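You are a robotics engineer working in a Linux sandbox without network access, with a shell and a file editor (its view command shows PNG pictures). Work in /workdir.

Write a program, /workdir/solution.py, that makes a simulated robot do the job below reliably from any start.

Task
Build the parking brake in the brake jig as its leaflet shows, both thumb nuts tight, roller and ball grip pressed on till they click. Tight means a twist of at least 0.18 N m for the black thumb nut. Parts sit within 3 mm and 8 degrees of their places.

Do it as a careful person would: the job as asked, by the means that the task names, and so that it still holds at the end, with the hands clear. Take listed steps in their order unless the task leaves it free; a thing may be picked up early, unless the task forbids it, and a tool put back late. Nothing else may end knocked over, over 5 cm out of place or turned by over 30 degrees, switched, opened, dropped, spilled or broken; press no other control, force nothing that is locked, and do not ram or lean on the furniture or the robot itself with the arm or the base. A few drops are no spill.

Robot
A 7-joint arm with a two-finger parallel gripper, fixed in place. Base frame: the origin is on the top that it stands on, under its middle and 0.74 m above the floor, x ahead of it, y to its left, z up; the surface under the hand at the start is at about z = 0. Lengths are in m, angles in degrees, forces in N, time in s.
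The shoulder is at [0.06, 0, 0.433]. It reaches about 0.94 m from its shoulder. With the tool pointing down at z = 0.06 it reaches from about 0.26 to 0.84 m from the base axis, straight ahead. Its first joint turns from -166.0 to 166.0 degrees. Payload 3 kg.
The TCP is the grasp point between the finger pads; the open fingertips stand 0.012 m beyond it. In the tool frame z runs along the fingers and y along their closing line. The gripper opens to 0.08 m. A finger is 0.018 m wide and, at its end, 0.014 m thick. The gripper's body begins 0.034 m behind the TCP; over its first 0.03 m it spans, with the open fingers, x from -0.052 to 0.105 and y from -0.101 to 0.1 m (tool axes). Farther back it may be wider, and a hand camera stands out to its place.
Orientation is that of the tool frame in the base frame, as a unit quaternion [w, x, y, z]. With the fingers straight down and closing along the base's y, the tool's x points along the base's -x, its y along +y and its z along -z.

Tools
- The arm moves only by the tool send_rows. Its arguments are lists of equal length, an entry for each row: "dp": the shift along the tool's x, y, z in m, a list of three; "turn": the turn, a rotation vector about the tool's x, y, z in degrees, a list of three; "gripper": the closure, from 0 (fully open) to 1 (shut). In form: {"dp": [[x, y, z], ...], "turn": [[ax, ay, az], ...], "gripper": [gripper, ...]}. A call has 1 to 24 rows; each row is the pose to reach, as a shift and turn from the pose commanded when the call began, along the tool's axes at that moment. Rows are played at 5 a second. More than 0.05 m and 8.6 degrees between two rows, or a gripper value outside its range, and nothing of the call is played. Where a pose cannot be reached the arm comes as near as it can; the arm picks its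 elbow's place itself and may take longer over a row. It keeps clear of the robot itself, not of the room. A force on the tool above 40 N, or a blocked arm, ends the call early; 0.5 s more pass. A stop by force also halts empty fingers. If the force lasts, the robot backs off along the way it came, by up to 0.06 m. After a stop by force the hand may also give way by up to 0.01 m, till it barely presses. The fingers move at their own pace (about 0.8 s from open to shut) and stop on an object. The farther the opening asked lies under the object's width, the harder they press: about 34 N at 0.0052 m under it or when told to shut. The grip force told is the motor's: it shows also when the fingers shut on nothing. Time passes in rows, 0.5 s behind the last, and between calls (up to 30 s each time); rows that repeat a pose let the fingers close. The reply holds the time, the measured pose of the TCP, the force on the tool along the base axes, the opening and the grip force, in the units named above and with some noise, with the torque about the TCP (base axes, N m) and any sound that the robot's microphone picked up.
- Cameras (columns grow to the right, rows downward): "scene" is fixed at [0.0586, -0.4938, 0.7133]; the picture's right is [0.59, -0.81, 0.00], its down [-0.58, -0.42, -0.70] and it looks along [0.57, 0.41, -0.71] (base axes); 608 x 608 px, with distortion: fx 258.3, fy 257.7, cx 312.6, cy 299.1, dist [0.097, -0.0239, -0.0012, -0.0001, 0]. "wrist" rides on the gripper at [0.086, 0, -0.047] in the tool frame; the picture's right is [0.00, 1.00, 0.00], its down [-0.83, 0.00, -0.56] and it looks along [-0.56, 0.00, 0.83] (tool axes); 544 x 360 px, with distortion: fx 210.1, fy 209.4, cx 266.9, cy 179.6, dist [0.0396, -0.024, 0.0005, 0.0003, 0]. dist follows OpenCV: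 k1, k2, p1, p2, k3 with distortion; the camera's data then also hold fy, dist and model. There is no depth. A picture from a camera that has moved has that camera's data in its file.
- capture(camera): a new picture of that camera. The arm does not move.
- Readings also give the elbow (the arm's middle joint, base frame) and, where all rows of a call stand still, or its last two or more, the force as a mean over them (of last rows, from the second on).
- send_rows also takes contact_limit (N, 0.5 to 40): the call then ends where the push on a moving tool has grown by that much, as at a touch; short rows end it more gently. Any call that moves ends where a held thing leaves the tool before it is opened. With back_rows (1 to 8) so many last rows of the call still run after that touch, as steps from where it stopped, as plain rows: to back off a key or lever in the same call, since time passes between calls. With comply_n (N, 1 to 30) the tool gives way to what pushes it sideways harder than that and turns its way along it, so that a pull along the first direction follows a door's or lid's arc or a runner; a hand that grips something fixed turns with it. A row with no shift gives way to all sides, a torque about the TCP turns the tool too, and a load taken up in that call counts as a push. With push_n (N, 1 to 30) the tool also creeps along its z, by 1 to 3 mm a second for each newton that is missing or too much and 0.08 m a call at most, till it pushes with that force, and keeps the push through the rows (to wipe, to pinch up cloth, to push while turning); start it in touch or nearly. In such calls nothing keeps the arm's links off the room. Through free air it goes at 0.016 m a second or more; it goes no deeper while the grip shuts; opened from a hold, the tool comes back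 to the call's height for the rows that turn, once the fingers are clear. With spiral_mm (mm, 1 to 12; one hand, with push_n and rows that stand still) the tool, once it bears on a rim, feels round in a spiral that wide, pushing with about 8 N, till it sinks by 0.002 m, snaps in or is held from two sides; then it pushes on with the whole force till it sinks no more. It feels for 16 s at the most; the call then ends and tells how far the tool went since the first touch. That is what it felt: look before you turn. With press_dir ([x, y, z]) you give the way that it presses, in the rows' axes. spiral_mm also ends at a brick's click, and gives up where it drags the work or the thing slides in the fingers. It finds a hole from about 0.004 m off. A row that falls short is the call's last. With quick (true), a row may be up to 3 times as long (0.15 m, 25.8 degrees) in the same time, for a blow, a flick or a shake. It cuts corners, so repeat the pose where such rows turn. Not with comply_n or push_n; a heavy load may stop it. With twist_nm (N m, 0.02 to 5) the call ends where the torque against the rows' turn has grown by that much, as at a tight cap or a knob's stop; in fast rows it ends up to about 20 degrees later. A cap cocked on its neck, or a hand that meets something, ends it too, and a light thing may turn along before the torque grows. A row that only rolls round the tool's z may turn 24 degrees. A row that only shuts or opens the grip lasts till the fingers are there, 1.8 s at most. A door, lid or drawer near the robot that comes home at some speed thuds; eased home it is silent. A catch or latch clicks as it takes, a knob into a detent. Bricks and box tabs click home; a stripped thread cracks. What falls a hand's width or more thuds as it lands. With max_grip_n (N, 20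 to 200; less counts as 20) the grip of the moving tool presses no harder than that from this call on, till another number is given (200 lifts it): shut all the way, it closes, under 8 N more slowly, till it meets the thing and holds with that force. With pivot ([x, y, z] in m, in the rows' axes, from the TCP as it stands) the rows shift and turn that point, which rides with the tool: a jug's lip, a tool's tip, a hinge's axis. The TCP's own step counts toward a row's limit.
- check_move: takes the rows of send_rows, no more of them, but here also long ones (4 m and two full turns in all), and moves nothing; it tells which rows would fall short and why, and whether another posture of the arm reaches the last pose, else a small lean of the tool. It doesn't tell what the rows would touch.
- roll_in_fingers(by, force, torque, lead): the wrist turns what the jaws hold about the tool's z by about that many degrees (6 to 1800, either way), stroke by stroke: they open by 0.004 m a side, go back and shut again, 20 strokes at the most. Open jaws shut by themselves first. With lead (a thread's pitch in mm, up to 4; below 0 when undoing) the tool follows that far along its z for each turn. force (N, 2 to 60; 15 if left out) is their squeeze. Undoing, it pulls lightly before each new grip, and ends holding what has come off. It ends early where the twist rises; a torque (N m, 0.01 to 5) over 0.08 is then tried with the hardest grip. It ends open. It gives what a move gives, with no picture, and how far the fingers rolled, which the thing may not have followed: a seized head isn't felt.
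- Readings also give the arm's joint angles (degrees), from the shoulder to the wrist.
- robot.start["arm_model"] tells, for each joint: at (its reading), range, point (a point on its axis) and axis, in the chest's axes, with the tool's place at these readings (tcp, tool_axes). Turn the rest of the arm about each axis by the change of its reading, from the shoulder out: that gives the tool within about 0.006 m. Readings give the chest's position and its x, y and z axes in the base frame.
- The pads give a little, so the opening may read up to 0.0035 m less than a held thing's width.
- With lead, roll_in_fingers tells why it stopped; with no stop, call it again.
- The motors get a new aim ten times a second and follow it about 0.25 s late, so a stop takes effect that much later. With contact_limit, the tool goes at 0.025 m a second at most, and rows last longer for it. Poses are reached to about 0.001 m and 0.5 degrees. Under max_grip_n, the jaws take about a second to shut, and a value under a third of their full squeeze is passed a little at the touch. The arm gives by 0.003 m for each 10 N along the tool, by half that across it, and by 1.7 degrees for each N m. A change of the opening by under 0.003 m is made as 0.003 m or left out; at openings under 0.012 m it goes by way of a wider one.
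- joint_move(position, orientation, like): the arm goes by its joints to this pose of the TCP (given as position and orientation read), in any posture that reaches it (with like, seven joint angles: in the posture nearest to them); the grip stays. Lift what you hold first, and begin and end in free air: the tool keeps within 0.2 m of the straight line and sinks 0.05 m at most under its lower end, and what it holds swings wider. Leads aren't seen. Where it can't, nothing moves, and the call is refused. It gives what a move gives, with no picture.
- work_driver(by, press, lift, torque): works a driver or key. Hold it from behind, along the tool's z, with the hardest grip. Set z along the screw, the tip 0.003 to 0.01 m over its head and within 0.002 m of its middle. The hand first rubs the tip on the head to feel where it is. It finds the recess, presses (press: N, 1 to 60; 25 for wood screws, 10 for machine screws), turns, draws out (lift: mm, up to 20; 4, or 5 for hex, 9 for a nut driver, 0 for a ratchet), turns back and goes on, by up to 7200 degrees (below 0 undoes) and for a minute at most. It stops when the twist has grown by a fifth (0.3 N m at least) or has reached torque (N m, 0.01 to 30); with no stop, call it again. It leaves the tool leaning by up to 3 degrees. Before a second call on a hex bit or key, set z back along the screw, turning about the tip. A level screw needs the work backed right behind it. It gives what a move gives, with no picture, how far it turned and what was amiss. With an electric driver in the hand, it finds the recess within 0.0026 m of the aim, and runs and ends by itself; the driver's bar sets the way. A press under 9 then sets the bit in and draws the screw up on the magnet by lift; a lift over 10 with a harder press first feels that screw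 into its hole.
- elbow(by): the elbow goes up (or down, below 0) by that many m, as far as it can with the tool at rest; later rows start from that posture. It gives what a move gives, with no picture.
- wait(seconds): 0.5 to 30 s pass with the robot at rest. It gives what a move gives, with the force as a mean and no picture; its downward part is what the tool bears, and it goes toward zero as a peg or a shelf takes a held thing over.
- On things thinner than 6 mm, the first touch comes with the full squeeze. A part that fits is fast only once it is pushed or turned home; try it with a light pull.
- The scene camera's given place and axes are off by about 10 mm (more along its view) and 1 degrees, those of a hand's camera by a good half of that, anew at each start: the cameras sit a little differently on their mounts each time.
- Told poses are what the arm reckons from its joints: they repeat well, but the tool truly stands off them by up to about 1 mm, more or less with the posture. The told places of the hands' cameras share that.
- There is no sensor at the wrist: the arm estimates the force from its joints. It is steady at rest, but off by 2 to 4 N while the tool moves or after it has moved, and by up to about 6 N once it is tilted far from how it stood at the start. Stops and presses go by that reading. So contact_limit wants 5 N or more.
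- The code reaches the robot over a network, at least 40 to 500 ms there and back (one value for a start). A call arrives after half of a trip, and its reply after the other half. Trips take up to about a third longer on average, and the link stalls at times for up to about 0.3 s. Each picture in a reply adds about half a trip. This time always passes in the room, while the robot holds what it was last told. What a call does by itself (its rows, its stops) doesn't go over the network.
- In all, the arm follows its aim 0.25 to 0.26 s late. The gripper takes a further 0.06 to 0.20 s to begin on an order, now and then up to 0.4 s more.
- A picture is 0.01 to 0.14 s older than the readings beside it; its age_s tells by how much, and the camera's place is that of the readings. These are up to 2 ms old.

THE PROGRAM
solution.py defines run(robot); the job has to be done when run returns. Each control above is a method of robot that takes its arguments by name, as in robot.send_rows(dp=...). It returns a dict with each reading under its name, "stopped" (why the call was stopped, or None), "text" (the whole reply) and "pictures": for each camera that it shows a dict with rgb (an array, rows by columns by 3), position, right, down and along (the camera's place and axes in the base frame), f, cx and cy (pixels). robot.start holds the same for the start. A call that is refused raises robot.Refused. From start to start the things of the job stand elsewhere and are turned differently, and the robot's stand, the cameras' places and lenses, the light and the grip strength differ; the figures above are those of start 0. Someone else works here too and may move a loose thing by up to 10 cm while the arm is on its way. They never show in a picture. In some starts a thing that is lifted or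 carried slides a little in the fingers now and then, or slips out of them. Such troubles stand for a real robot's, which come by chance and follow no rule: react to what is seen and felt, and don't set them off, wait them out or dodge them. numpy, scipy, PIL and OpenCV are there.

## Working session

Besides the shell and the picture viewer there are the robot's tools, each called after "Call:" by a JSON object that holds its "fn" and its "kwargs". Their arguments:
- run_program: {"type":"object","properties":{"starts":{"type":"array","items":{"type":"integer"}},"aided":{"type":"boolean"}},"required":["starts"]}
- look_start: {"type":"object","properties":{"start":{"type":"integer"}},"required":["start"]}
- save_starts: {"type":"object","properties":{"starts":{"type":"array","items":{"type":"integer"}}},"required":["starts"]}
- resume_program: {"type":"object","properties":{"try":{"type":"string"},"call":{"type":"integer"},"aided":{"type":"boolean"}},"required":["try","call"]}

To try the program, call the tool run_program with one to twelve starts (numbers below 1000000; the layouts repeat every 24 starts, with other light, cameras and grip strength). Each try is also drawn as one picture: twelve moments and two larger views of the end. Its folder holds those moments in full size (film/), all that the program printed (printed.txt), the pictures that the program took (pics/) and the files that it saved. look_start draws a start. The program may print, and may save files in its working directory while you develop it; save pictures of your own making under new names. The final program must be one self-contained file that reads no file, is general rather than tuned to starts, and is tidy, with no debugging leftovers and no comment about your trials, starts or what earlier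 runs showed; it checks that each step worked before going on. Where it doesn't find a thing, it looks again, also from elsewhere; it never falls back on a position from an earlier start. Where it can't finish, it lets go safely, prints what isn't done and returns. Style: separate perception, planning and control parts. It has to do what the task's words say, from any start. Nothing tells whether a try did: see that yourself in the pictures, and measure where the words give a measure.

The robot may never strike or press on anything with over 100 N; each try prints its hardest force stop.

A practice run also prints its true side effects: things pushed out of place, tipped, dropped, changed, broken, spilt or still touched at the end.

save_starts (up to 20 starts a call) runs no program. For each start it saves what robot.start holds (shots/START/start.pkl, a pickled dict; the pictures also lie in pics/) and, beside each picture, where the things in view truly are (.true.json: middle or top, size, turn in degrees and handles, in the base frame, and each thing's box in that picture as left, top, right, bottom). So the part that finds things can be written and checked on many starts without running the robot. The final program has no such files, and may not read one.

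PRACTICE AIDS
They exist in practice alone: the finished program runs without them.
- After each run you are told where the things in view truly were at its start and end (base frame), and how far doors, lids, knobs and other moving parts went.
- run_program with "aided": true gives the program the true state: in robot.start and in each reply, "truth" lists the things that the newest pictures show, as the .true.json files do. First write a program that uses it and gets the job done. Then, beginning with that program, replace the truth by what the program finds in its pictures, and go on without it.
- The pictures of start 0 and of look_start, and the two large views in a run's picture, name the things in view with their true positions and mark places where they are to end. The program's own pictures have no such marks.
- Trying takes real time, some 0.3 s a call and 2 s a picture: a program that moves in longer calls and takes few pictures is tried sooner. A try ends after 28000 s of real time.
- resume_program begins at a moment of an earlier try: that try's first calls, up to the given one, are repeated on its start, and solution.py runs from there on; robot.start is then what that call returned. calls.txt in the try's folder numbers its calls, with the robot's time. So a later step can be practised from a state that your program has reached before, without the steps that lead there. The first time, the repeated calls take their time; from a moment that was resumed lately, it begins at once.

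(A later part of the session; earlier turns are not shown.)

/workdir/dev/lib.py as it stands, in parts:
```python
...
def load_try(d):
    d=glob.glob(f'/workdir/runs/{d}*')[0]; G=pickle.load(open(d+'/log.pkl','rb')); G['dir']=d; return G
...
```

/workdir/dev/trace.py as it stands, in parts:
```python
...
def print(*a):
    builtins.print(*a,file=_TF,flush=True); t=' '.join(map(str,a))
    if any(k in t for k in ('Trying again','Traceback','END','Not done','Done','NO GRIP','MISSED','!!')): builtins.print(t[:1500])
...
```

```bash
cd /workdir; cat dev/trace.py dev/e7.py dev/lib.py dev/mk.sh dev/p1.py dev/fake.py dev/util.py; ls runs
```

```text
# ---------------------------------------------------------------- dev tracing
import pickle, time, base64, zlib
np.set_printoptions(suppress=True, linewidth=200, precision=2)
TN={'mount':'studded brake mount','bush':'flanged bronze bush','lever':'long blue brake lever','shoe arm':'silver shoe arm','link':'orange toggle link','collar':'white nylon collar','cover':'grey brake cover','thumb nut':'black thumb nut','roller':'fluted shoe roller','ball grip':'red ball grip','first board':'first brake kitting board','second board':'second brake kitting board','leaflet':'brake leaflet'}
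import builtins
_TF=open('trace.txt','w'); BRIEF=[]
def print(*a):
    builtins.print(*a,file=_TF,flush=True); t=' '.join(map(str,a))
    if any(k in t for k in ('Trying again','Traceback','END','Not done','Done','NO GRIP','MISSED','!!')): builtins.print(t[:1500])
class Spy:
    def __init__(s, robot, n=0):
        s.r, s.n, s.start, s.Refused, s.truth, s.loud = robot, n, robot.start, robot.Refused, {}, False
    def __getattr__(s, name):
        def call(**a):
            s.n += 1; r = getattr(s.r, name)(**a)
            LOG['calls'].append(dict(n=s.n,name=name,a=a,r={k:v for k,v in r.items() if k not in ('pictures','truth')}))
            if name == 'capture': s.truth = r.get('truth') or []
            elif r.get('stopped') or s.loud or name == 'roll_in_fingers' or 'spiral_mm' in a or 'sound' in r['text']:
                extra = ' / '.join(l for l in r['text'].split('\n') if l.split(':')[0] not in ('time','position','orientation','force','moment','finger_gap','gripper_force','joint angles','elbow','chest position','chest axes','truth'))
                print(f"    #{s.n} {name} {({k:v for k,v in a.items() if k not in ('dp','turn','gripper','position','orientation','like','press_dir')})} p{np.array(r['position'])*1000} F{np.array(r['force'])} M{np.array(r['moment'])} gap{r['finger_gap']*1000:.1f} {extra[:400]}")
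            return r
        return call
def fmt(T): return f"{T[:3,3]*1000} rv{turn_vector(T[:3,:3]).round(1)}"
def state_of(job):
    S=job.station; w=job.world; things=[w.jig,w.leaflet]+w.boards+w.parts
    return dict(poses=[(t.pose,t.built) for t in things],bench=S.bench,mounting=S.mounting,spots=S.spots,held=w.parts.index(S.held) if S.held else None,held_at=S.held_at,width=job.handler.width,closure=job.arm.closure)
def restore(job,d):
    S=job.station; w=job.world
    for t,(p,b) in zip([w.jig,w.leaflet]+w.boards+w.parts,d['poses']): t.pose,t.built=p,b
    S.bench,S.mounting,S.spots,S.held_at,job.handler.width,job.arm.closure=d['bench'],d['mounting'],d['spots'],d['held_at'],d['width'],d['closure']
    S.held=None if d['held'] is None else w.parts[d['held']]
LOG=dict(views=[],states={},calls=[])
def traced(robot, n=0):
    spy=Spy(robot,n); job=Job(spy); S=job.station; tags=[]; g=globals()
    def wrap(obj,name,note=None,after=None,save=False):
        f=getattr(obj,name)
        def w(*a,**k):
            label=f"{name} {' '.join(getattr(x,'name','') for x in a if hasattr(x,'name'))}"
            if save: LOG['states'][spy.n]=state_of(job)
            if note: print(f"{'  '*min(len(tags),1)}#{spy.n} t{S.arm.reading['time']:.0f} cpu{time.process_time():.0f} {label}")
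            tags.append(label)
            try: r=f(*a,**k)
            finally: tags.pop()
            if after: after(r,*a)
            return r
        setattr(obj,name,w)
    def terr(part):
        ts=[t for t in spy.truth if t['name']==TN[part.name]]
        if not ts or part.pose is None: return ''
        t=min(ts,key=lambda t:np.linalg.norm(part.centre-t['centre'])); return f"err{(part.centre-t['centre'])*1000} tilt {angle_between(part.pose[:3,2],EZ):.0f}/{t['tilt']}"
    def on_view(v): LOG['views'].append(dict(n=spy.n,tags=list(tags),gap=S.arm.gap,tool=S.arm.tool,truth=spy.truth,state={k:x for k,x in state_of(job).items() if k!='spots'}))
    wrap(S,'view',after=on_view)
    wrap(S,'accept',after=lambda r,p,s: print(f"    {'saw' if r else 'MISSED'} {p.name} score {s.score if s else 0:.2f} {'' if not r else (apply(inverse(job.world.jig.pose),p.centre)*1000).round()} {terr(p)}"))
    for n_ in ('take_stock','find_again'): wrap(S,n_,True)
    wrap(S,'inspect'); wrap(S,'tell_ends')
    wrap(job,'build_in',True,save=True); wrap(job,'recover',True)
    wrap(job,'check',after=lambda r,p,s: print(f"    built {p.name} {fmt(inverse(p.kind.likeness_near(s.pose,p.pose))@p.pose)} {terr(p)}"))
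    H=job.handler
    wrap(H,'take',True,save=True); wrap(H,'put_aside',True,save=True); wrap(H,'put_on',True,save=True)
    wrap(H,'line_up'); wrap(H,'slide_on',after=lambda r,T: print(f"    slide_on {r} off {(S.arm.tool[:3,3]-T[:3,3])*1000} F{S.arm.force}"))
    wrap(H.planner,'taking',after=lambda r,*a: print(f"    grip lean {lean_of(r[0].tool):.0f} ways {len(r[0].way)} w {r[1]*1000:.1f} cost {r[0].cost:.1f} q{r[0].joints.round()}" if r[0] else '    NO GRIP'))
    f0=g['seen_in_hand']
    def sih(kind,view,held_at,sure):
        r=f0(kind,view,held_at,sure); d=inverse(view.tool)@r.pose; c=kind.body.centre
        print(f"    #{spy.n} in hand share {r.share:.2f} moved {(apply(d,c)-apply(held_at,c))*1000} rv{turn_vector(d[:3,:3]@held_at[:3,:3].T).round(1)} gap {S.arm.gap*1000:.1f}"); return r
    g['seen_in_hand']=sih
    f1=H.seen_seat
    def ss(seat,view):
        r=f1(seat,view); held=view.tool@S.held_at; print(f"      seat moved {(r[:3,3]-seat.pose[:3,3])*1000} part-seat {fmt(inverse(S.held.kind.likeness_near(r,held))@held)}"); return r
    H.seen_seat=ss
    return job,spy
def finish():
    pickle.dump(LOG,open('log.pkl','wb')); print('!! cpu',round(time.process_time()))
def run(robot):
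    job,spy=traced(robot)
    try:
        job.station.take_stock()
        for seat in seats(job.world):
            if seat.name=='thumb nut': break
            job.persist(job.build_in,seat)
        LOG['states'][spy.n]=state_of(job); print('END',spy.n)
    except Exception:
        import traceback; print(traceback.format_exc()[-1500:])
    finish()
import sys,glob,pickle,time,os
sys.path[:0]=['/workdir/dev']
from util import *
_src=''.join(open(f).read() for f in sorted(glob.glob('/workdir/src/*.py')))
open('/workdir/dev/_all.py','w').write(_src)
from _all import *
np.set_printoptions(suppress=True,linewidth=170,precision=2)
def survey(s): return pickle.load(open(glob.glob(f'/workdir/runs/0[01][09]_start{s}/log.pkl')[0],'rb'))
def show(T): return f"{np.round(T[:3,3]*1000,2)} rv {np.round(turn_vector(T[:3,:3]),2)}"
COL=dict(bench=(70,100,140),wood=(200,170,110),green=(0,130,0),blue=(0,0,255),red=(255,0,0),orange=(255,130,0),black=(0,0,0),grey=(255,255,255))
def classmap(v):
    L=np.stack([v.likeness(m) for m in COL]+[np.full(v.rgb.shape[:2],.3)],2)
    return (L/L.sum(2,keepdims=True))**2@np.array(list(COL.values())+[(255,0,255)])/((L/L.sum(2,keepdims=True))**2).sum(2,keepdims=True)
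def draw(v,items,scale=4,margin=8,gain=1.5,crop=None,size=None,others=()):
    U=[]
    for body,T in items:
        idx=body.outline(apply(inverse(T),v.eye),T[2,:3],3000)[0]; P=apply(T,body.edge_points[idx]); U.append(v.project(P)[0][v.sees(P,others)])
    U=np.vstack(U)
    if crop: x0,y0,x1,y1=crop
    elif not len(U): x0,y0,x1,y1=0,0,*v.rgb.shape[1::-1]
    else: x0,y0=np.maximum(U.min(0)-margin,0).astype(int); x1,y1=np.minimum(U.max(0)+margin,v.rgb.shape[1::-1]).astype(int)
    if size: scale=size/max(x1-x0,y1-y0)
    im=cv2.resize(bright(v.rgb[y0:y1,x0:x1],gain),None,fx=scale,fy=scale,interpolation=cv2.INTER_CUBIC); w=2 if scale>2.5 else 1
    for u in U:
        x,y=np.round((u-[x0,y0]+.5)*scale-.5-(w-1)/2).astype(int); im[max(y,0):max(y+w,0),max(x,0):max(x+w,0)]=(255,255,0)
    return im
def ray(v,u):
    K=np.array([[v.focal[0],0,v.centre[0]],[0,v.focal[1],v.centre[1]],[0,0,1]])
    x=cv2.undistortPoints(np.array([[u]],float),K,v.distortion)[0,0]
    return v.eye,v.pose[:3,:3]@unit([x[0],x[1],1])
def tri(obs):
    A=np.zeros((3,3));b=np.zeros(3)
    for v,u in obs:
        o,d=ray(v,u); M=np.eye(3)-np.outer(d,d); A+=M; b+=M@o
    return np.linalg.solve(A,b)
def onplane(v,u,J,axis,val):
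    o,d=ray(v,u); o=apply(inverse(J),o); d=d@J[:3,:3]; return (o+d*(val/1000-o[axis])/d[axis])*1000
def fit_dims(make,dims,groups,free,reaches=(2,1.5,1,1,1),dsig=1.5):
    """groups: [T,views,slack(,others)] one pose each"""
    d0=dict(dims); dims=dict(dims); nf=len(free); n=nf+6*len(groups); acc=np.zeros(n)
    L=np.diag(1/np.r_[[dsig]*nf,np.concatenate([g[2] for g in groups])]**2)
    for reach in reaches:
        so=make(dims); body=Body(so,surface_step=.05); D=[]
        for k in free:
            s2=make({**dims,k:dims[k]+0.02}); disp=np.zeros_like(body.edge_points)
            for j,(a,b) in enumerate(zip(so,s2)):
                sel=body.edge_solid==j
                if not sel.any() or (a.corners.shape==b.corners.shape and np.allclose(a.corners,b.corners,atol=1e-9)): continue
                N=body.edge_normals[sel]; P=body.edge_points[sel]; off=np.zeros((len(P),2))
                for f in (0,1):
                    pl=b.planes[(N[:,f]@b.planes[:,:3].T).argmax(1)]; off[:,f]=-((P*pl[:,:3]).sum(1)+pl[:,3])
                    pl=a.planes[(N[:,f]@a.planes[:,:3].T).argmax(1)]; off[:,f]+=((P*pl[:,:3]).sum(1)+pl[:,3])
                disp[sel]=np.einsum('nij,nj->ni',np.linalg.pinv(N),off)/0.02
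            D.append(disp)
        D=np.stack(D,1); from scipy.spatial import cKDTree; tree=cKDTree(body.edge_points); H=L.copy(); b=-L@acc
        for j,g in enumerate(groups):
            T=g[0]
            for v in g[1]:
                o=Outline(v,body,T,g[3] if len(g)>3 else (),2000)
                if not len(o.points): continue
                P,A,d,w,_=o.match(T,reach); J=np.zeros((len(P),n)); J[:,:nf]=np.einsum('nfi,ni->nf',D[tree.query(o.points)[1]],A@T[:3,:3])
                J[:,nf+6*j:nf+6*j+6]=motion_rates(P,A,T[:3,3]); H+=J.T@(J*w[:,None]); b+=J.T@(w*d)
        st=np.linalg.solve(H,b); acc+=st
        for k,x in zip(free,st): dims[k]+=x
        for j,g in enumerate(groups): g[0]=nudged(g[0],st[nf+6*j:nf+6*j+6],g[0][:3,3])
    print({k:round(float(dims[k]),2) for k in free})
    return dims,Body(make(dims),surface_step=.05)
TN={'mount':'studded brake mount','bush':'flanged bronze bush','lever':'long blue brake lever','shoe arm':'silver shoe arm','link':'orange toggle link','collar':'white nylon collar','cover':'grey brake cover','thumb nut':'black thumb nut','roller':'fluted shoe roller','ball grip':'red ball grip','first board':'first brake kitting board','second board':'second brake kitting board','leaflet':'brake leaflet'}
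def truth_of(L):
    d={}
    for l in L:
        for t in l['truth'] or []: d[t['name'],tuple(np.round(t['centre'],2))]=t
    return list(d.values())
def err(kind,T,truth):
    c=apply(T,kind.body.centre); ts=[t for t in truth if t['name']==TN[kind.name]]
    if not ts: return 999,0,0
    t=min(ts,key=lambda t:np.linalg.norm(c-t['centre'])); tilt=angle_between(T[:3,2],EZ)
    return np.linalg.norm(c-t['centre'])*1000,tilt,t['tilt']
def survey2(s):
    J,X,b,n,L=pickle.load(open(sorted(glob.glob(f'/workdir/runs/*_start{s}/log.pkl'))[-1],'rb'))
    vs=[View(l['pic'],b,X) for l in L]
    for v in vs: v.hand=fingers(v.told@inverse(CAMERA),.08)
    return J,vs,n,L

def fit_pose(body,frame,views,others=(),**o): return Fit([(body,frame)],views,others,**o).pose
def agreement(body,frame,views,others=()):
    f=Fit([(body,frame)],views,others,reaches=()); return f.share,f.shown
import json
def load_try(d):
    d=glob.glob(f'/workdir/runs/{d}*')[0]; G=pickle.load(open(d+'/log.pkl','rb')); G['dir']=d; return G
def view_of(G,m):
    if isinstance(m,int): m=next(x for x in G['views'] if x['n']==m)
    f=sorted(glob.glob(G['dir']+'/pics/*_wrist.png'),key=lambda f:int(f.split('/')[-1].split('_')[0]))[[x['n'] for x in G['views']].index(m['n'])-len(G['views'])][:-4]; p=json.load(open(f+'.json')); p['rgb']=cv2.imread(f+'.png')[...,::-1].copy()
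    v=View(p,m['state']['bench'],m['state']['mounting'] if m['n']>30 else G['views'][-1]['state']['mounting']); v.hand=fingers(v.tool,m['gap']); v.meta=m; return v
def world_from(st):
    w=World()
    for t,(p,b) in zip([w.jig,w.leaflet]+w.boards+w.parts,st['poses']): t.pose,t.built=p,b
    return w
#!/bin/bash
# mk.sh main.py : build solution.py from src + a dev main
cd /workdir; cat src/*.py "$@" > solution.py; python3 -c "import ast;ast.parse(open('solution.py').read())"
"""offline planner test on detected worlds"""
from lib import *
def world_of(s):
    J,W=pickle.load(open(f'/workdir/dev/w{s}.pkl','rb')); w=World(); w.jig.pose=J
    for n,T in W:
        t=next(t for t in [w.leaflet]+w.boards+w.parts if t.kind.name==n and t.pose is None)
        t.pose=max(T@np.array(t.kind.flips),key=lambda F:F[2,2]) if t in w.parts else T
    return w
if __name__=='__main__':
  t0=time.time(); PL=None
  for s in map(int,sys.argv[1:]):
    w=world_of(s); st=pickle.load(open(f'/workdir/shots/{s%24}/start.pkl','rb')); pilot=Pilot(st)
    PL=PL or Planner(pilot); PL.pilot=pilot; q=np.array(st['joint angles']); t0=time.time(); msg=f'{s}({s%24}):'
    g=np.stack(np.meshgrid(np.arange(-.45,.45,.02),np.arange(-.33,-.13,.02)),-1).reshape(-1,2); spots=apply(w.jig.pose,np.c_[g,0*g[:,0]]); spots[:,2]=0
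    def move(p,seat):
        global msg
        for k in range(4):
            r,wd=PL.taking(w,p,seat,q)
            if r is None: msg+=f' {p.kind.name}:NOGRIP'; return False
            H=inverse(r.tool)@p.pose; room=Room(w.shapes([p])); tag=f'{lean_of(r.tool):.0f}'+(f'w{len(r.way)}' if len(r.way)>1 else '')
            r2,short=PL.seating(room,p,seat,H,wd) if seat else (None,0)
            if r2: msg+=f' {p.kind.name[:4]}[{tag}>{lean_of(r2.tool):.0f}{"s%d"%(short*1000) if short else ""} c{r.cost:.1f}]'; return True
            r2=PL.parking(room,p,H,wd,spots,r.joints)
            if r2 is None: msg+=f' {p.kind.name}:NOPARK'; return False
            p.pose=r2.tool@H; msg+=f' {p.kind.name[:4]}({tag}>P{lean_of(r2.tool):.0f} t{angle_between(p.pose[:3,2],EZ):.0f})'
            if angle_between(p.pose[:3,2],EZ)<22:
                p.pose=pose(p.pose[:3,3]*(1,1,0),align(p.pose[:3,2],EZ)@p.pose[:3,:3])
            if not seat: return True
    for p in w.loose():
        c=apply(inverse(w.jig.pose),apply(p.pose,p.body.corners))
        if np.any((abs(c[:,0])<.1)&(abs(c[:,1])<.088)) and p.kind.name!='mount': move(p,None)
    msg+=' |'
    for seat in seats(w):
        p=next((p for p in w.parts if p.kind.name==seat.name and not p.built))
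        if p.pose is not None: move(p,seat)
        p.pose,p.built=seat.pose,True
    print(msg,f't{time.time()-t0:.0f}',flush=True)
"""kinematic stand-in for the robot (no pictures): catches crashes offline"""
from lib import *
class Fake:
    class Refused(Exception): pass
    def __init__(s,k):
        s.start=pickle.load(open(f'/workdir/shots/{k%24}/start.pkl','rb')); s.r=dict(s.start); s.K=Kinematics(s.start); s.n=0
    def _set(s,T,q):
        x,y,z,w=Rotation.from_matrix(T[:3,:3]).as_quat(); s.r={**s.r,'position':list(T[:3,3]),'orientation':[w,x,y,z],'joint angles':list(q)}; s.T=T; s.n+=1; return s.r
    def joint_move(s,position,orientation,like): return s._set(s.K.tool(np.array(like)),like)
    def wait(s,seconds): return s.r
    def capture(s,camera):
        C=s.T@CAMERA; return {'pictures':{'wrist':{**s.start['pictures']['wrist'],'position':C[:3,3],'right':C[:3,0],'down':C[:3,1],'along':C[:3,2]}}}
import cv2,numpy as np,pickle
def sheet(ims,cols,path,scale=1.0):
    ims=[cv2.resize(i,None,fx=scale,fy=scale,interpolation=cv2.INTER_CUBIC) if scale!=1 else i for i in ims]
    h=max(i.shape[0] for i in ims); w=max(i.shape[1] for i in ims)
    rows=(len(ims)+cols-1)//cols; S=np.zeros((rows*h,cols*w,3),np.uint8)
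    for k,i in enumerate(ims): S[k//cols*h:k//cols*h+i.shape[0],k%cols*w:k%cols*w+i.shape[1]]=i
    cv2.imwrite(path,S[...,::-1],[cv2.IMWRITE_JPEG_QUALITY,92])
def bright(i,g=1.5): return np.clip(i.astype(float)*g,0,255).astype(np.uint8)
002_start1
004_start1
005_start1
006_start6
007_start8
008_start14
009_start24
009_start25
009_start26
009_start27
009_start28
009_start29
009_start30
009_start31
009_start32
009_start33
009_start34
009_start35
010_start36
010_start37
010_start38
010_start39
010_start40
010_start41
010_start42
010_start43
010_start44
010_start45
010_start46
010_start47
011_start48
011_start49
011_start50
011_start51
011_start52
011_start53
011_start54
011_start55
011_start56
011_start57
011_start58
011_start59
012_start57
013_start57
013_start63
013_start65
013_start67
013_start71
013_start74
013_start75
013_start79
013_start82
014_start12
014_start5
015_start12
015_start13
```

```bash
cd /workdir; sed -n 1,140p runs/015_start12/trace.txt | cut -c1-260 | sed -n 14,75p; cat dev/t28.py
```

```text
    saw shoe arm score 0.52 [ 20. -56.  37.] err[ 0.22 -0.12  0.23] tilt 0/0
#98 t197 cpu512 build_in mount
  #98 t197 cpu512 take shoe arm
    MISSED shoe arm score 0.00  err[ 0.22 -0.12  0.23] tilt 0/0
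  #98 t197 cpu557 find_again shoe arm
    MISSED shoe arm score 0.00  
    saw shoe arm score 0.55 [ 20. -55.  37.] err[0.32 0.65 0.12] tilt 0/0
    saw shoe arm score 0.50 [ 20. -56.  37.] err[0.12 0.51 0.42] tilt 0/0
    grip lean 0 ways 1 w 9.7 cost 8.3 q[ 27.  25.  -0. 148.   0.   7.  28.]
    #181 in hand share 0.47 moved [ 0.53  0.02 -1.4 ] rv[-0.1 -0.1 -0.3] gap 9.5
  #181 t356 cpu606 put_aside 
    #184 in hand share 0.44 moved [-0.19  0.09  0.09] rv[ 0.1  0.2 -0. ] gap 9.5
    #186 send_rows {'contact_limit': 7} p[481.4  -9.2  35.9] F[ 0.7 -0.3  0.8] M[ 0.1  -0.03  0.06] gap9.5 joints allow a turn about the tool's z of: [140.0, -290.0] / stopped in row 10: the force on the tool changed by as much as was asked; the commanded pose
  #188 t371 cpu606 build_in mount
  #188 t371 cpu606 take mount mount
    saw mount score 0.67 [-179.  157.   25.] err[0.2  0.87 0.34] tilt 0/0
    grip lean 0 ways 1 w 36.3 cost 0.7 q[ 48.  36.  14. 131. -33.  16.  88.]
    #209 in hand share 0.54 moved [-0.16 -0.45 -0.97] rv[ 0.2 -0.  -0.2] gap 35.9
  #209 t410 cpu610 put_on mount
    #213 in hand share 0.32 moved [ 0.02  0.02 -0.41] rv[-0.5  0.8  0.2] gap 35.9
      seat moved [-0.86  0.02  1.59] part-seat [ 0.8   0.34 28.77] rv[ 0.3  0.5 -0.3]
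    #216 in hand share 0.32 moved [-0.04  0.03 -0.06] rv[ 0.2 -0.1  0.2] gap 35.9
      seat moved [-0.93  0.2   2.07] part-seat [-0.19  0.52 11.95] rv[ 0.2 -0.1 -0.3]
    #219 in hand share 0.33 moved [-0.02 -0.06  0.02] rv[-0.1  0.   0. ] gap 35.9
      seat moved [-0.9   0.17  2.21] part-seat [ 0.05  0.08 12.5 ] rv[-0.3 -0.   0.2]
    #222 in hand share 0.30 moved [0.   0.   0.02] rv[-0.  -0.  -0.1] gap 35.9
      seat moved [-1.11  0.03  1.93] part-seat [ 0.06 -0.74 11.69] rv[ 0.2 -0.1  0.2]
    #225 in hand share 0.29 moved [ 0.01  0.04 -0.04] rv[0.1 0.  0. ] gap 35.9
      seat moved [-1.03 -0.04  1.98] part-seat [-0.44  0.49 12.92] rv[-0.3 -0.1 -0.3]
    slide_on True off [0.52 0.46 1.14] F[ 1.5 -0.4  2.5]
    built mount [0.27 0.57 0.  ] rv[-0.  -0.   0.5] err[ 1.31  0.65 -0.13] tilt 0/0
#237 t442 cpu611 build_in bush
  #237 t442 cpu611 take bush bush
    saw bush score 0.59 [-103.  158.    6.] err[ 0.67  0.24 -0.96] tilt 0/0
    grip lean 0 ways 1 w 12.1 cost 0.2 q[ 58.  38.   1. 129.  -4.  13. -90.]
    #257 in hand share 0.46 moved [-2.05 -0.27 -0.49] rv[ 0.1 -0.3  0. ] gap 11.4
  #257 t480 cpu616 put_on bush
    #261 in hand share 0.61 moved [ 1.13 -0.08 -0.94] rv[-0.1 -0.3 -0. ] gap 11.4
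      seat moved [-0.36 -0.53  1.19] part-seat [ 0.39 -0.05 61.73] rv[-0.5  0.5  0. ]
    #264 in hand share 0.46 moved [-0.47  0.04  0.53] rv[-0.   0.3  0. ] gap 11.4
      seat moved [-0.08 -0.4   1.46] part-seat [ 0.17  0.36 45.65] rv[-0.1 -0.2  0. ]
    #265 send_rows {'contact_limit': 7} p[411.2 288.9  79.7] F[ 0.9 -0.7  0. ] M[ 0.04 -0.06  0.05] gap11.4 joints allow a turn about the tool's z of: [160.0, -260.0] / stopped in row 5: the force on the tool changed by as much as was asked; the commanded pose
    #266 send_rows {'push_n': 8, 'spiral_mm': 3} p[412.4 289.4  37.6] F[ 0.9 -0.7  1.9] M[-0.07  0.05  0.04] gap11.4 mean force: [0.94, -0.05, 2.85] / joints allow a turn about the tool's z of: [160.0, -270.0] / the tool went since the first touch: [0.0011, 0.
    slide_on True off [ 1.41  0.41 -1.05] F[ 0.9 -0.7  1.9]
    built bush [0. 0. 0.] rv[0. 0. 0.] err[ 1.01  1.42 -0.75] tilt 0/0
#273 t508 cpu616 build_in bush
  #273 t508 cpu616 take bush bush
    saw bush score 0.55 [-111.   39.    6.] err[ 0.99  0.37 -0.72] tilt 0/0
    grip lean 0 ways 1 w 12.1 cost 1.0 q[  51.   31.    0.  148.   -4.    1. -122.]
    #293 in hand share 0.67 moved [-2.39 -0.61 -1.66] rv[ 0.4 -4.5 -0.1] gap 11.4
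  #293 t545 cpu620 put_on bush
    #297 in hand share 0.54 moved [0.01 0.08 0.74] rv[-0.3 10.  -0. ] gap 11.4
      seat moved [-1.18  0.43  1.37] part-seat [-1.72 -2.05 60.65] rv[-9.2 -4.1  0. ]
    #300 in hand share 0.52 moved [-0.35  0.1   0.21] rv[-0.1  0.1  0. ] gap 11.4
      seat moved [-0.95  0.97  1.32] part-seat [-1.09  0.93 45.26] rv[-0.1  0.3 -0. ]
    #303 in hand share 0.53 moved [0.01 0.07 0.08] rv[-0.   0.1  0. ] gap 11.4
      seat moved [-1.08  0.67  1.2 ] part-seat [ 0.31  0.38 45.28] rv[-0.1 -0.2  0. ]
    #306 in hand share 0.50 moved [-0.14 -0.18  0.03] rv[-0.   0.1  0. ] gap 11.4
      seat moved [-1.33  0.51  1.32] part-seat [-0.35 -0.19 45.66] rv[-0.1 -0.2 -0. ]
    #307 send_rows {'contact_limit': 7} p[468.8 293.8  68.9] F[ 0.5  0.  -0.6] M[-0.15  0.06  0.06] gap11.4 joints allow a turn about the tool's z of: [30.0, -360.0] / stopped in row 13: the force on the tool changed by as much as was asked; the commanded pose
    #308 send_rows {'push_n': 8, 'spiral_mm': 3} p[467.3 294.5  37.9] F[ 1.6 -0.6  0.7] M[ 0.11 -0.05  0.02] gap11.4 mean force: [0.55, 0.26, 5.38] / joints allow a turn about the tool's z of: [30.0, -360.0] / the tool went since the first touch: [-0.0017, 0.0
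    slide_on True off [-1.05  0.56 -0.13] F[ 1.6 -0.6  0.7]
from lib import *
G=load_try(sys.argv[1]); C=None
def T(p,q): return pose(p,Rotation.from_quat([*q[1:],q[0]]).as_matrix())
for c in G['calls']:
    a,r=c['a'],c['r']
    if c['name']=='capture': continue
    M=T(r['position'],r['orientation']); step=''
    if c['name']=='joint_move': C=T(a['position'],a['orientation'])
    elif c['name']=='send_rows':
        C0=C; C=C@pose(a['dp'][-1],Rotation.from_rotvec(a['turn'][-1],degrees=True).as_matrix()); step=(C[:3,3]-C0[:3,3])*1000
    if int(sys.argv[2])<=c['n']<=int(sys.argv[3]): print(c['n'],c['name'][:5],'step',step,'err',(M[:3,3]-C[:3,3])*1000,turn_vector(M[:3,:3]@C[:3,:3].T),'F',np.array(r['force']),'STOP' if r['stopped'] else '',round(r['time'],1))
    if r['stopped']: C=M
```

```bash
cd /workdir/dev; export OMP_NUM_THREADS=1; python3 t28.py 015_start12 180 312 | cut -c1-150; python3 - <<'E'
from lib import *
G=load_try('015_start12')
for c in G['calls']:
    if c['n'] in (186,265,266): print(c['r']['text'],'\n', [k for k in c['r']])
E
```

```text
180 wait step  err [0.32 0.58 0.05] [ 0.1  -0.04  0.06] F [ 0.6  1.2 -1.2]  355.9
182 joint step  err [ 0.21  1.01 -0.09] [-0.07  0.06  0.2 ] F [ 0.2 -0.3 -0.8]  358.6
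183 wait step  err [ 0.21  0.91 -0.09] [-0.07  0.06  0.2 ] F [ 0.2 -0.4 -0.8]  359.7
185 send_ step [ -0.11  -0.62 -41.75] err [-0.58  0.13 -0.34] [-0.13  0.1  -0.12] F [1.8 0.5 0. ]  363.6
186 send_ step [  0.72   0.52 -14.74] err [ 0.19 -0.49  3.1 ] [-0.12  0.02 -0.03] F [ 0.7 -0.3  0.8] STOP 366.5
187 send_ step [0. 0. 0.] err [-0.8  0.  -0.1] [0. 0. 0.] F [ 0.7  0.4 -0.3]  367.7
188 send_ step [-0.08 -0.01 55.  ] err [0.28 0.41 0.  ] [ 0.  0. -0.] F [ 1.4 -0.1 -1.3]  371.1
189 joint step  err [-0.49  0.24  0.53] [-0.29 -0.08  0.08] F [ 1.1  0.3 -1.3]  374.0
190 wait step  err [-0.19  0.04  0.43] [-0.29 -0.08 -0.  ] F [ 1.1  0.4 -1.2]  375.3
192 joint step  err [ 0.21 -0.05  0.23] [ 0.15  0.09 -0.26] F [ 0.5  0.2 -1.9]  379.7
193 wait step  err [ 0.31 -0.15  0.23] [-0.01  0.13 -0.26] F [ 0.5  0.2 -2. ]  380.8
195 joint step  err [-0.29 -0.5  -0.4 ] [-0.1   0.07  0.29] F [ 0.5 -0.6  0. ]  385.1
196 joint step  err [-0.13  0.13  0.03] [ 0.04  0.14 -0.16] F [-0.2  0.9 -1.8]  389.1
197 joint step  err [-0.29  0.15  0.03] [ 0.04  0.14 -0.16] F [1.4 0.2 0.5]  390.0
198 wait step  err [-0.39  0.25  0.33] [ 0.04  0.14 -0.16] F [1.3 0.4 0.4]  391.1
200 send_ step [0. 0. 0.] err [-0.39  0.25  0.23] [ 0.04  0.14 -0.16] F [1.3 0.3 0.4]  395.7
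201 joint step  err [-0.49  0.31 -0.14] [-0.11 -0.    0.19] F [ 1.1 -0.5  0.5]  397.1
202 wait step  err [-0.39  0.31  0.06] [-0.    0.   -0.04] F [ 1.1 -0.8  0.5]  398.2
204 send_ step [ -0.14  -0.65 -39.63] err [ 0.24  0.26 -0.02] [-0.07  0.08 -0.18] F [ 0.5  1.2 -1.1]  401.0
205 send_ step [ -0.67  -0.18 -14.93] err [ 0.11 -0.06  0.51] [-0.16  0.2   0.21] F [-0.1  0.   0.2]  403.6
206 send_ step [0. 0. 0.] err [0.11 0.04 0.61] [-0.05  0.2   0.09] F [0.4 0.5 0.7]  405.1
207 send_ step [-0.19  0.07 54.37] err [-0.2  -0.02  0.13] [-0.02  0.2  -0.1 ] F [ 1.3  1.1 -3.6]  408.5
208 wait step  err [-0.3   0.08  0.03] [-0.02  0.2  -0.1 ] F [ 1.2  1.2 -3.6]  409.6
210 joint step  err [ 0.09 -0.81  0.11] [-0.05 -0.22  0.02] F [-0.4  1.9 -2.2]  411.3
211 joint step  err [-0.07 -0.53 -0.53] [-0.18 -0.06 -0.09] F [ 1.2  0.  -1.2]  412.8
212 wait step  err [ 0.13 -0.23  0.17] [-0.18 -0.06  0.02] F [ 0.7 -0.3 -1.6]  413.9
214 send_ step [ -1.38   0.03 -16.21] err [-0.08  0.24  0.18] [ 0.17 -0.01 -0.25] F [ 0.5  0.6 -1.9]  416.6
215 wait step  err [-0.08  0.24  0.28] [ 0.17 -0.01 -0.25] F [ 0.4  0.5 -1.8]  417.7
217 send_ step [-0.04 -0.24  0.28] err [-0.04  0.38  0.4 ] [-0.14 -0.13 -0.  ] F [-0.1  0.6 -1.8]  418.8
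218 wait step  err [0.06 0.48 0.4 ] [-0.14 -0.13 -0.  ] F [-0.1  0.6 -1.8]  419.9
220 send_ step [-0.04 -0.32  0.09] err [ 0.2  -0.4  -0.19] [ 0.1  -0.24  0.15] F [ 1.5  1.2 -0.9]  421.0
221 wait step  err [ 0.   -0.4  -0.19] [ 0.1  -0.13  0.15] F [ 1.3  1.2 -0.9]  422.1
223 send_ step [0.05 0.69 0.48] err [-0.25 -0.18 -0.07] [-0.23 -0.25 -0.18] F [ 1.3  0.2 -1.6]  423.3
224 wait step  err [-0.25  0.12  0.03] [-0.11 -0.25 -0.18] F [ 1.2  0.4 -1.6]  424.4
226 send_ step [ 0.18 -0.37 -0.44] err [-0.23  0.18 -0.04] [0.2  0.24 0.05] F [ 0.7  0.5 -1. ]  425.5
227 send_ step [  0.04  -0.11 -13.84] err [0.24 0.69 2.6 ] [ 0.06 -0.06  0.29] F [ 1.5 -0.4  2.5]  428.1
228 send_ step [0. 0. 0.] err [0.24 0.59 2.5 ] [0.06 0.05 0.29] F [ 1.9  0.  -0.6]  429.5
229 send_ step [-0.35  0.24 29.4 ] err [ 0.19 -0.14  0.5 ] [0.06 0.05 0.29] F [ 1.3  0.2 -0.9]  431.7
230 wait step  err [ 0.19 -0.14  0.2 ] [0.06 0.05 0.29] F [ 1.3  0.2 -1. ]  432.8
232 joint step  err [ 0.39 -0.51 -0.2 ] [0.18 0.16 0.02] F [ 0.4  1.  -0.5]  436.3
233 wait step  err [ 0.19 -0.21  0.1 ] [0.18 0.16 0.02] F [ 1.5  0.9 -0.7]  437.4
235 joint step  err [0.48 0.28 0.5 ] [-0.11 -0.01  0.01] F [ 0.4 -0.5 -0.7]  440.4
236 wait step  err [0.48 0.28 0.5 ] [-0.13  0.1  -0.1 ] F [ 0.2 -0.4 -0.8]  441.5
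238 joint step  err [-0.07 -0.21  0.39] [-0.28 -0.2   0.32] F [ 1.2 -1.1 -0.5]  444.2
239 wait step  err [-0.17 -0.51 -0.01] [-0.18 -0.22 -0.16] F [ 1.6  0.4 -0.8]  445.3
241 joint step  err [ 0.12 -0.31 -0.01] [ 0.23  0.12 -0.11] F [-0.4  0.9 -1.5]  449.9
242 wait step  err [ 0.02 -0.21 -0.01] [0.23 0.12 0.01] F [-0.3  0.9 -1.6]  451.0
244 joint step  err [ 0.14 -0.36 -0.1 ] [ 0.14 -0.11  0.17] F [-0.4  0.5  0. ]  454.8
245 joint step  err [-0.59 -0.25 -0.13] [-0.08 -0.1  -0.1 ] F [ 0.7 -1.1 -0.5]  458.4
246 wait step  err [-0.19 -0.05 -0.13] [ 0.07 -0.14 -0.1 ] F [ 1.3 -0.5 -0.6]  459.6
248 send_ step [0. 0. 0.] err [-0.19 -0.05 -0.03] [ 0.08 -0.15 -0.16] F [ 1.2 -0.5 -0.5]  465.0
249 joint step  err [0.13 0.16 0.06] [ 0.22 -0.06 -0.13] F [ 0.3  1.  -0.8]  467.9
250 wait step  err [0.13 0.36 0.06] [0.14 0.08 0.01] F [ 0.2  0.9 -0.9]  468.9
252 send_ step [ -0.98  -0.04 -40.12] err [ 0.21 -0.3  -0.33] [0.24 0.09 0.06] F [ 0.4  0.3 -1.1]  471.9
253 send_ step [ -0.5    0.71 -14.61] err [ 0.71 -0.21  0.18] [-0.09  0.1  -0.03] F [1.8 1.2 0.8]  474.5
254 send_ step [0. 0. 0.] err [ 0.71 -0.21  0.18] [-0.09  0.1  -0.03] F [1.8 1.3 0.8]  475.7
255 send_ step [-0.56 -0.1  54.49] err [-0.23 -0.61  0.29] [ 0.06  0.11 -0.01] F [ 0.8  0.9 -2.2]  479.1
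256 wait step  err [-0.13 -0.51  0.19] [ 0.06  0.11 -0.01] F [ 0.8  1.  -2.3]  480.2
258 joint step  err [0.12 0.33 0.06] [-0.15  0.34  0.03] F [ 0.2  0.  -0.8]  482.5
259 joint step  err [ 0.15 -0.42 -0.2 ] [-0.1  -0.13  0.29] F [ 0.9  0.1 -0.9]  484.4
260 wait step  err [ 0.35  0.38 -0.3 ] [ 0.01 -0.1   0.29] F [ 0.9  0.  -1.2]  485.5
262 send_ step [  0.03  -0.23 -16.21] err [0.12 0.01 0.41] [ 0.23 -0.31 -0.18] F [1.8 0.3 0.2]  488.2
263 wait step  err [ 0.02 -0.09  0.51] [ 0.23 -0.31 -0.29] F [1.8 0.4 0.2]  489.4
265 send_ step [ -0.2   -0.   -35.36] err [ 0.42  0.01 31.28] [ 0.36 -0.22 -0.29] F [ 0.9 -0.7  0. ] STOP 491.2
266 send_ step [0. 0. 0.] err [  1.2   0.5 -42.1] [-0.11 -0.03  0.33] F [ 0.9 -0.7  1.9] STOP 497.1
267 send_ step [0. 0. 0.] err [0. 0. 0.] [0. 0. 0.] F [ 0.4 -0.6  0.4]  498.1
268 send_ step [ 0.38  0.13 62.5 ] err [-0.28  0.27 -0.5 ] [ 0.  0. -0.] F [ 1.2 -0.1 -2. ]  501.9
269 wait step  err [-0.18  0.37 -0.6 ] [ 0.  0. -0.] F [ 1.2 -0.2 -2. ]  503.1
271 joint step  err [ 0.15  0.31 -0.3 ] [-0.02  0.08  0.14] F [ 0.4 -0.2 -2.4]  507.3
272 wait step  err [ 0.15  0.41 -0.4 ] [-0.14  0.12  0.05] F [ 0.4 -0.2 -2.4]  508.4
274 joint step  err [0.18 0.2  0.11] [-0.12  0.   -0.27] F [ 2.1  0.7 -1.2]  510.3
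275 wait step  err [ 0.08 -0.    0.11] [-0.09  0.11 -0.27] F [ 2.2  0.1 -1.6]  511.4
277 joint step  err [-0.33 -0.3  -0.49] [ 0.01  0.12 -0.23] F [ 0.2 -0.7 -0.3]  516.0
278 wait step  err [-0.33 -0.3  -0.49] [ 0.01  0.12 -0.23] F [ 0.2 -0.7 -0.2]  517.0
280 joint step  err [ 0.35 -0.32  0.02] [ 0.24 -0.09  0.2 ] F [0.1 0.3 1.8]  520.8
281 joint step  err [-0.34  0.16 -0.  ] [-0.07 -0.07  0.16] F [-0.8  0.4 -0.4]  524.4
282 wait step  err [-0.24  0.16  0.1 ] [-0.07 -0.09  0.  ] F [-0.7  0.4 -0.2]  525.5
284 send_ step [0. 0. 0.] err [-0.24  0.16 -0.  ] [-0.07 -0.09  0.  ] F [-0.8  0.4 -0.2]  530.5
285 joint step  err [ 0.21  0.13 -0.08] [ 0.11 -0.   -0.02] F [ 0.6 -0.1 -0.7]  532.7
286 wait step  err [0.21 0.13 0.02] [-0.   0.   0.1] F [ 0.5  0.  -0.6]  533.8
288 send_ step [ -0.38  -0.11 -39.96] err [ 0.48 -0.36 -0.02] [ 0.05 -0.    0.16] F [ 0.3 -0.9  1.7]  536.6
289 send_ step [ -0.42   0.44 -14.96] err [-0.3   0.1   0.44] [ 0.11 -0.01  0.24] F [ 1.1 -0.7  0.8]  539.2
290 send_ step [0. 0. 0.] err [-0.4   0.1   0.34] [ 0.11 -0.01  0.24] F [ 1.1 -0.6  0.7]  540.2
291 send_ step [ 0.89 -0.29 54.64] err [-0.09 -0.61 -0.21] [ 0.17 -0.01  0.32] F [ 0.3  0.  -1.1]  543.6
292 wait step  err [-0.09 -0.61 -0.21] [ 0.17 -0.01 -0.14] F [ 2.1 -0.6 -1.7]  544.7
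294 joint step  err [-0.01  0.22  0.47] [ 0.05 -0.01  0.09] F [ 1.2 -0.3 -1.7]  548.7
295 joint step  err [0.2  0.04 0.07] [ 0.05 -0.05 -0.  ] F [ 1.3 -0.3 -1. ]  552.1
296 wait step  err [0.3  0.24 0.07] [-0.03  0.02  0.16] F [ 1.  -0.1 -0.7]  553.2
298 send_ step [ -1.99   1.4  -15.35] err [ 0.5  -0.46  0.22] [-0.06 -0.34 -0.03] F [ 0.4  0.4 -0.6]  555.7
299 wait step  err [ 0.4  -0.26  0.32] [-0.06 -0.34 -0.03] F [ 0.5  0.4 -0.7]  556.8
301 send_ step [-0.15  1.2   0.24] err [-0.16 -0.46 -0.22] [-0.14 -0.06  0.1 ] F [-0.7 -0.5  0.8]  558.0
302 wait step  err [-0.16 -0.56 -0.22] [-0.14 -0.06  0.1 ] F [-0.6 -0.5  0.7]  559.1
304 send_ step [0.72 0.1  0.22] err [0.33 0.03 0.16] [ 0.08 -0.05  0.1 ] F [ 1.  -0.8 -1.2]  560.2
305 wait step  err [ 0.13 -0.07 -0.14] [0.   0.04 0.1 ] F [ 0.8 -0.8 -1.3]  561.3
307 send_ step [ -0.09  -0.12 -35.38] err [ 0.51 -0.25 20.44] [0.29 0.1  0.1 ] F [ 0.5  0.  -0.6] STOP 564.8
308 send_ step [0. 0. 0.] err [ -1.5   0.7 -31. ] [-0.17 -0.5  -0.3 ] F [ 1.6 -0.6  0.7] STOP 576.5
309 send_ step [0. 0. 0.] err [-0.1  0.1 -0.1] [0. 0. 0.] F [ 1.  -0.3  0.1]  577.5
310 send_ step [ 0.08 11.03 61.52] err [-0.28  0.17  0.18] [-0.    0.01  0.16] F [ 0.1  0.2 -1. ]  581.2
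311 wait step  err [-0.18  0.07  0.08] [ 0. -0. -0.] F [ 0.1  0.2 -0.9]  582.3
time: 366.5
position: [0.4814, -0.0092, 0.0359]
orientation: [-0.002, 0.258, 0.966, -0.001]
force: [0.7, -0.3, 0.8]
moment: [0.1, -0.03, 0.06]
finger_gap: 0.0095
gripper_force: 28.0
joint angles: [-0.7, 38.5, 0.0, 142.8, 2.7, -1.0, 26.5]
elbow: [0.321, -0.0031, 0.6291]
joints allow a turn about the tool's z of: [140.0, -290.0]
chest position: [-0.0, 0.0001, 0.4329]
chest axes: [[1.0, 0.0, 0.0], [0.0, 1.0, 0.0], [0.0, 0.0, 1.0]]
stopped in row 10: the force on the tool changed by as much as was asked; the commanded pose now lies on the row's line, as far along as the tool got 
 ['stopped', 'text', 'time', 'position', 'orientation', 'force', 'moment', 'finger_gap', 'gripper_force', 'joint angles', 'elbow', "joints allow a turn about the tool's z of", 'chest position', 'chest axes', 'stopped in row 10']
time: 491.2
position: [0.4112, 0.2889, 0.0797]
orientation: [-0.009, -0.272, 0.962, 0.003]
force: [0.9, -0.7, 0.0]
moment: [0.04, -0.06, 0.05]
finger_gap: 0.0114
gripper_force: 28.1
joint angles: [37.3, 31.9, 1.6, 140.5, -0.8, 8.4, 7.8]
elbow: [0.2471, 0.146, 0.658]
joints allow a turn about the tool's z of: [160.0, -260.0]
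chest position: [-0.0, 0.0001, 0.4329]
chest axes: [[1.0, 0.0, 0.0], [0.0, 1.0, 0.0], [0.0, 0.0, 1.0]]
stopped in row 5: the force on the tool changed by as much as was asked; the commanded pose now lies on the row's line, as far along as the tool got 
 ['stopped', 'text', 'time', 'position', 'orientation', 'force', 'moment', 'finger_gap', 'gripper_force', 'joint angles', 'elbow', "joints allow a turn about the tool's z of", 'chest position', 'chest axes', 'stopped in row 5']
time: 497.1
position: [0.4124, 0.2894, 0.0376]
orientation: [-0.009, -0.275, 0.962, 0.002]
force: [0.9, -0.7, 1.9]
mean force: [0.94, -0.05, 2.85]
moment: [-0.07, 0.05, 0.04]
finger_gap: 0.0114
gripper_force: 28.1
joint angles: [37.8, 39.6, 1.1, 136.8, -1.2, 4.6, 7.9]
elbow: [0.2679, 0.1638, 0.6239]
joints allow a turn about the tool's z of: [160.0, -270.0]
the tool went since the first touch: [0.0011, 0.0005, -0.042]
chest position: [-0.0, 0.0001, 0.4329]
chest axes: [[1.0, 0.0, 0.0], [0.0, 1.0, 0.0], [0.0, 0.0, 1.0]]
stopped in row 3: it sank and bears again, or is held from two sides; the commanded pose is now the measured one 
 ['stopped', 'text', 'time', 'position', 'orientation', 'force', 'mean force', 'moment', 'finger_gap', 'gripper_force', 'joint angles', 'elbow', "joints allow a turn about the tool's z of", 'the tool went since the first touch', 'chest position', 'chest axes', 'stopped in row 3']
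```

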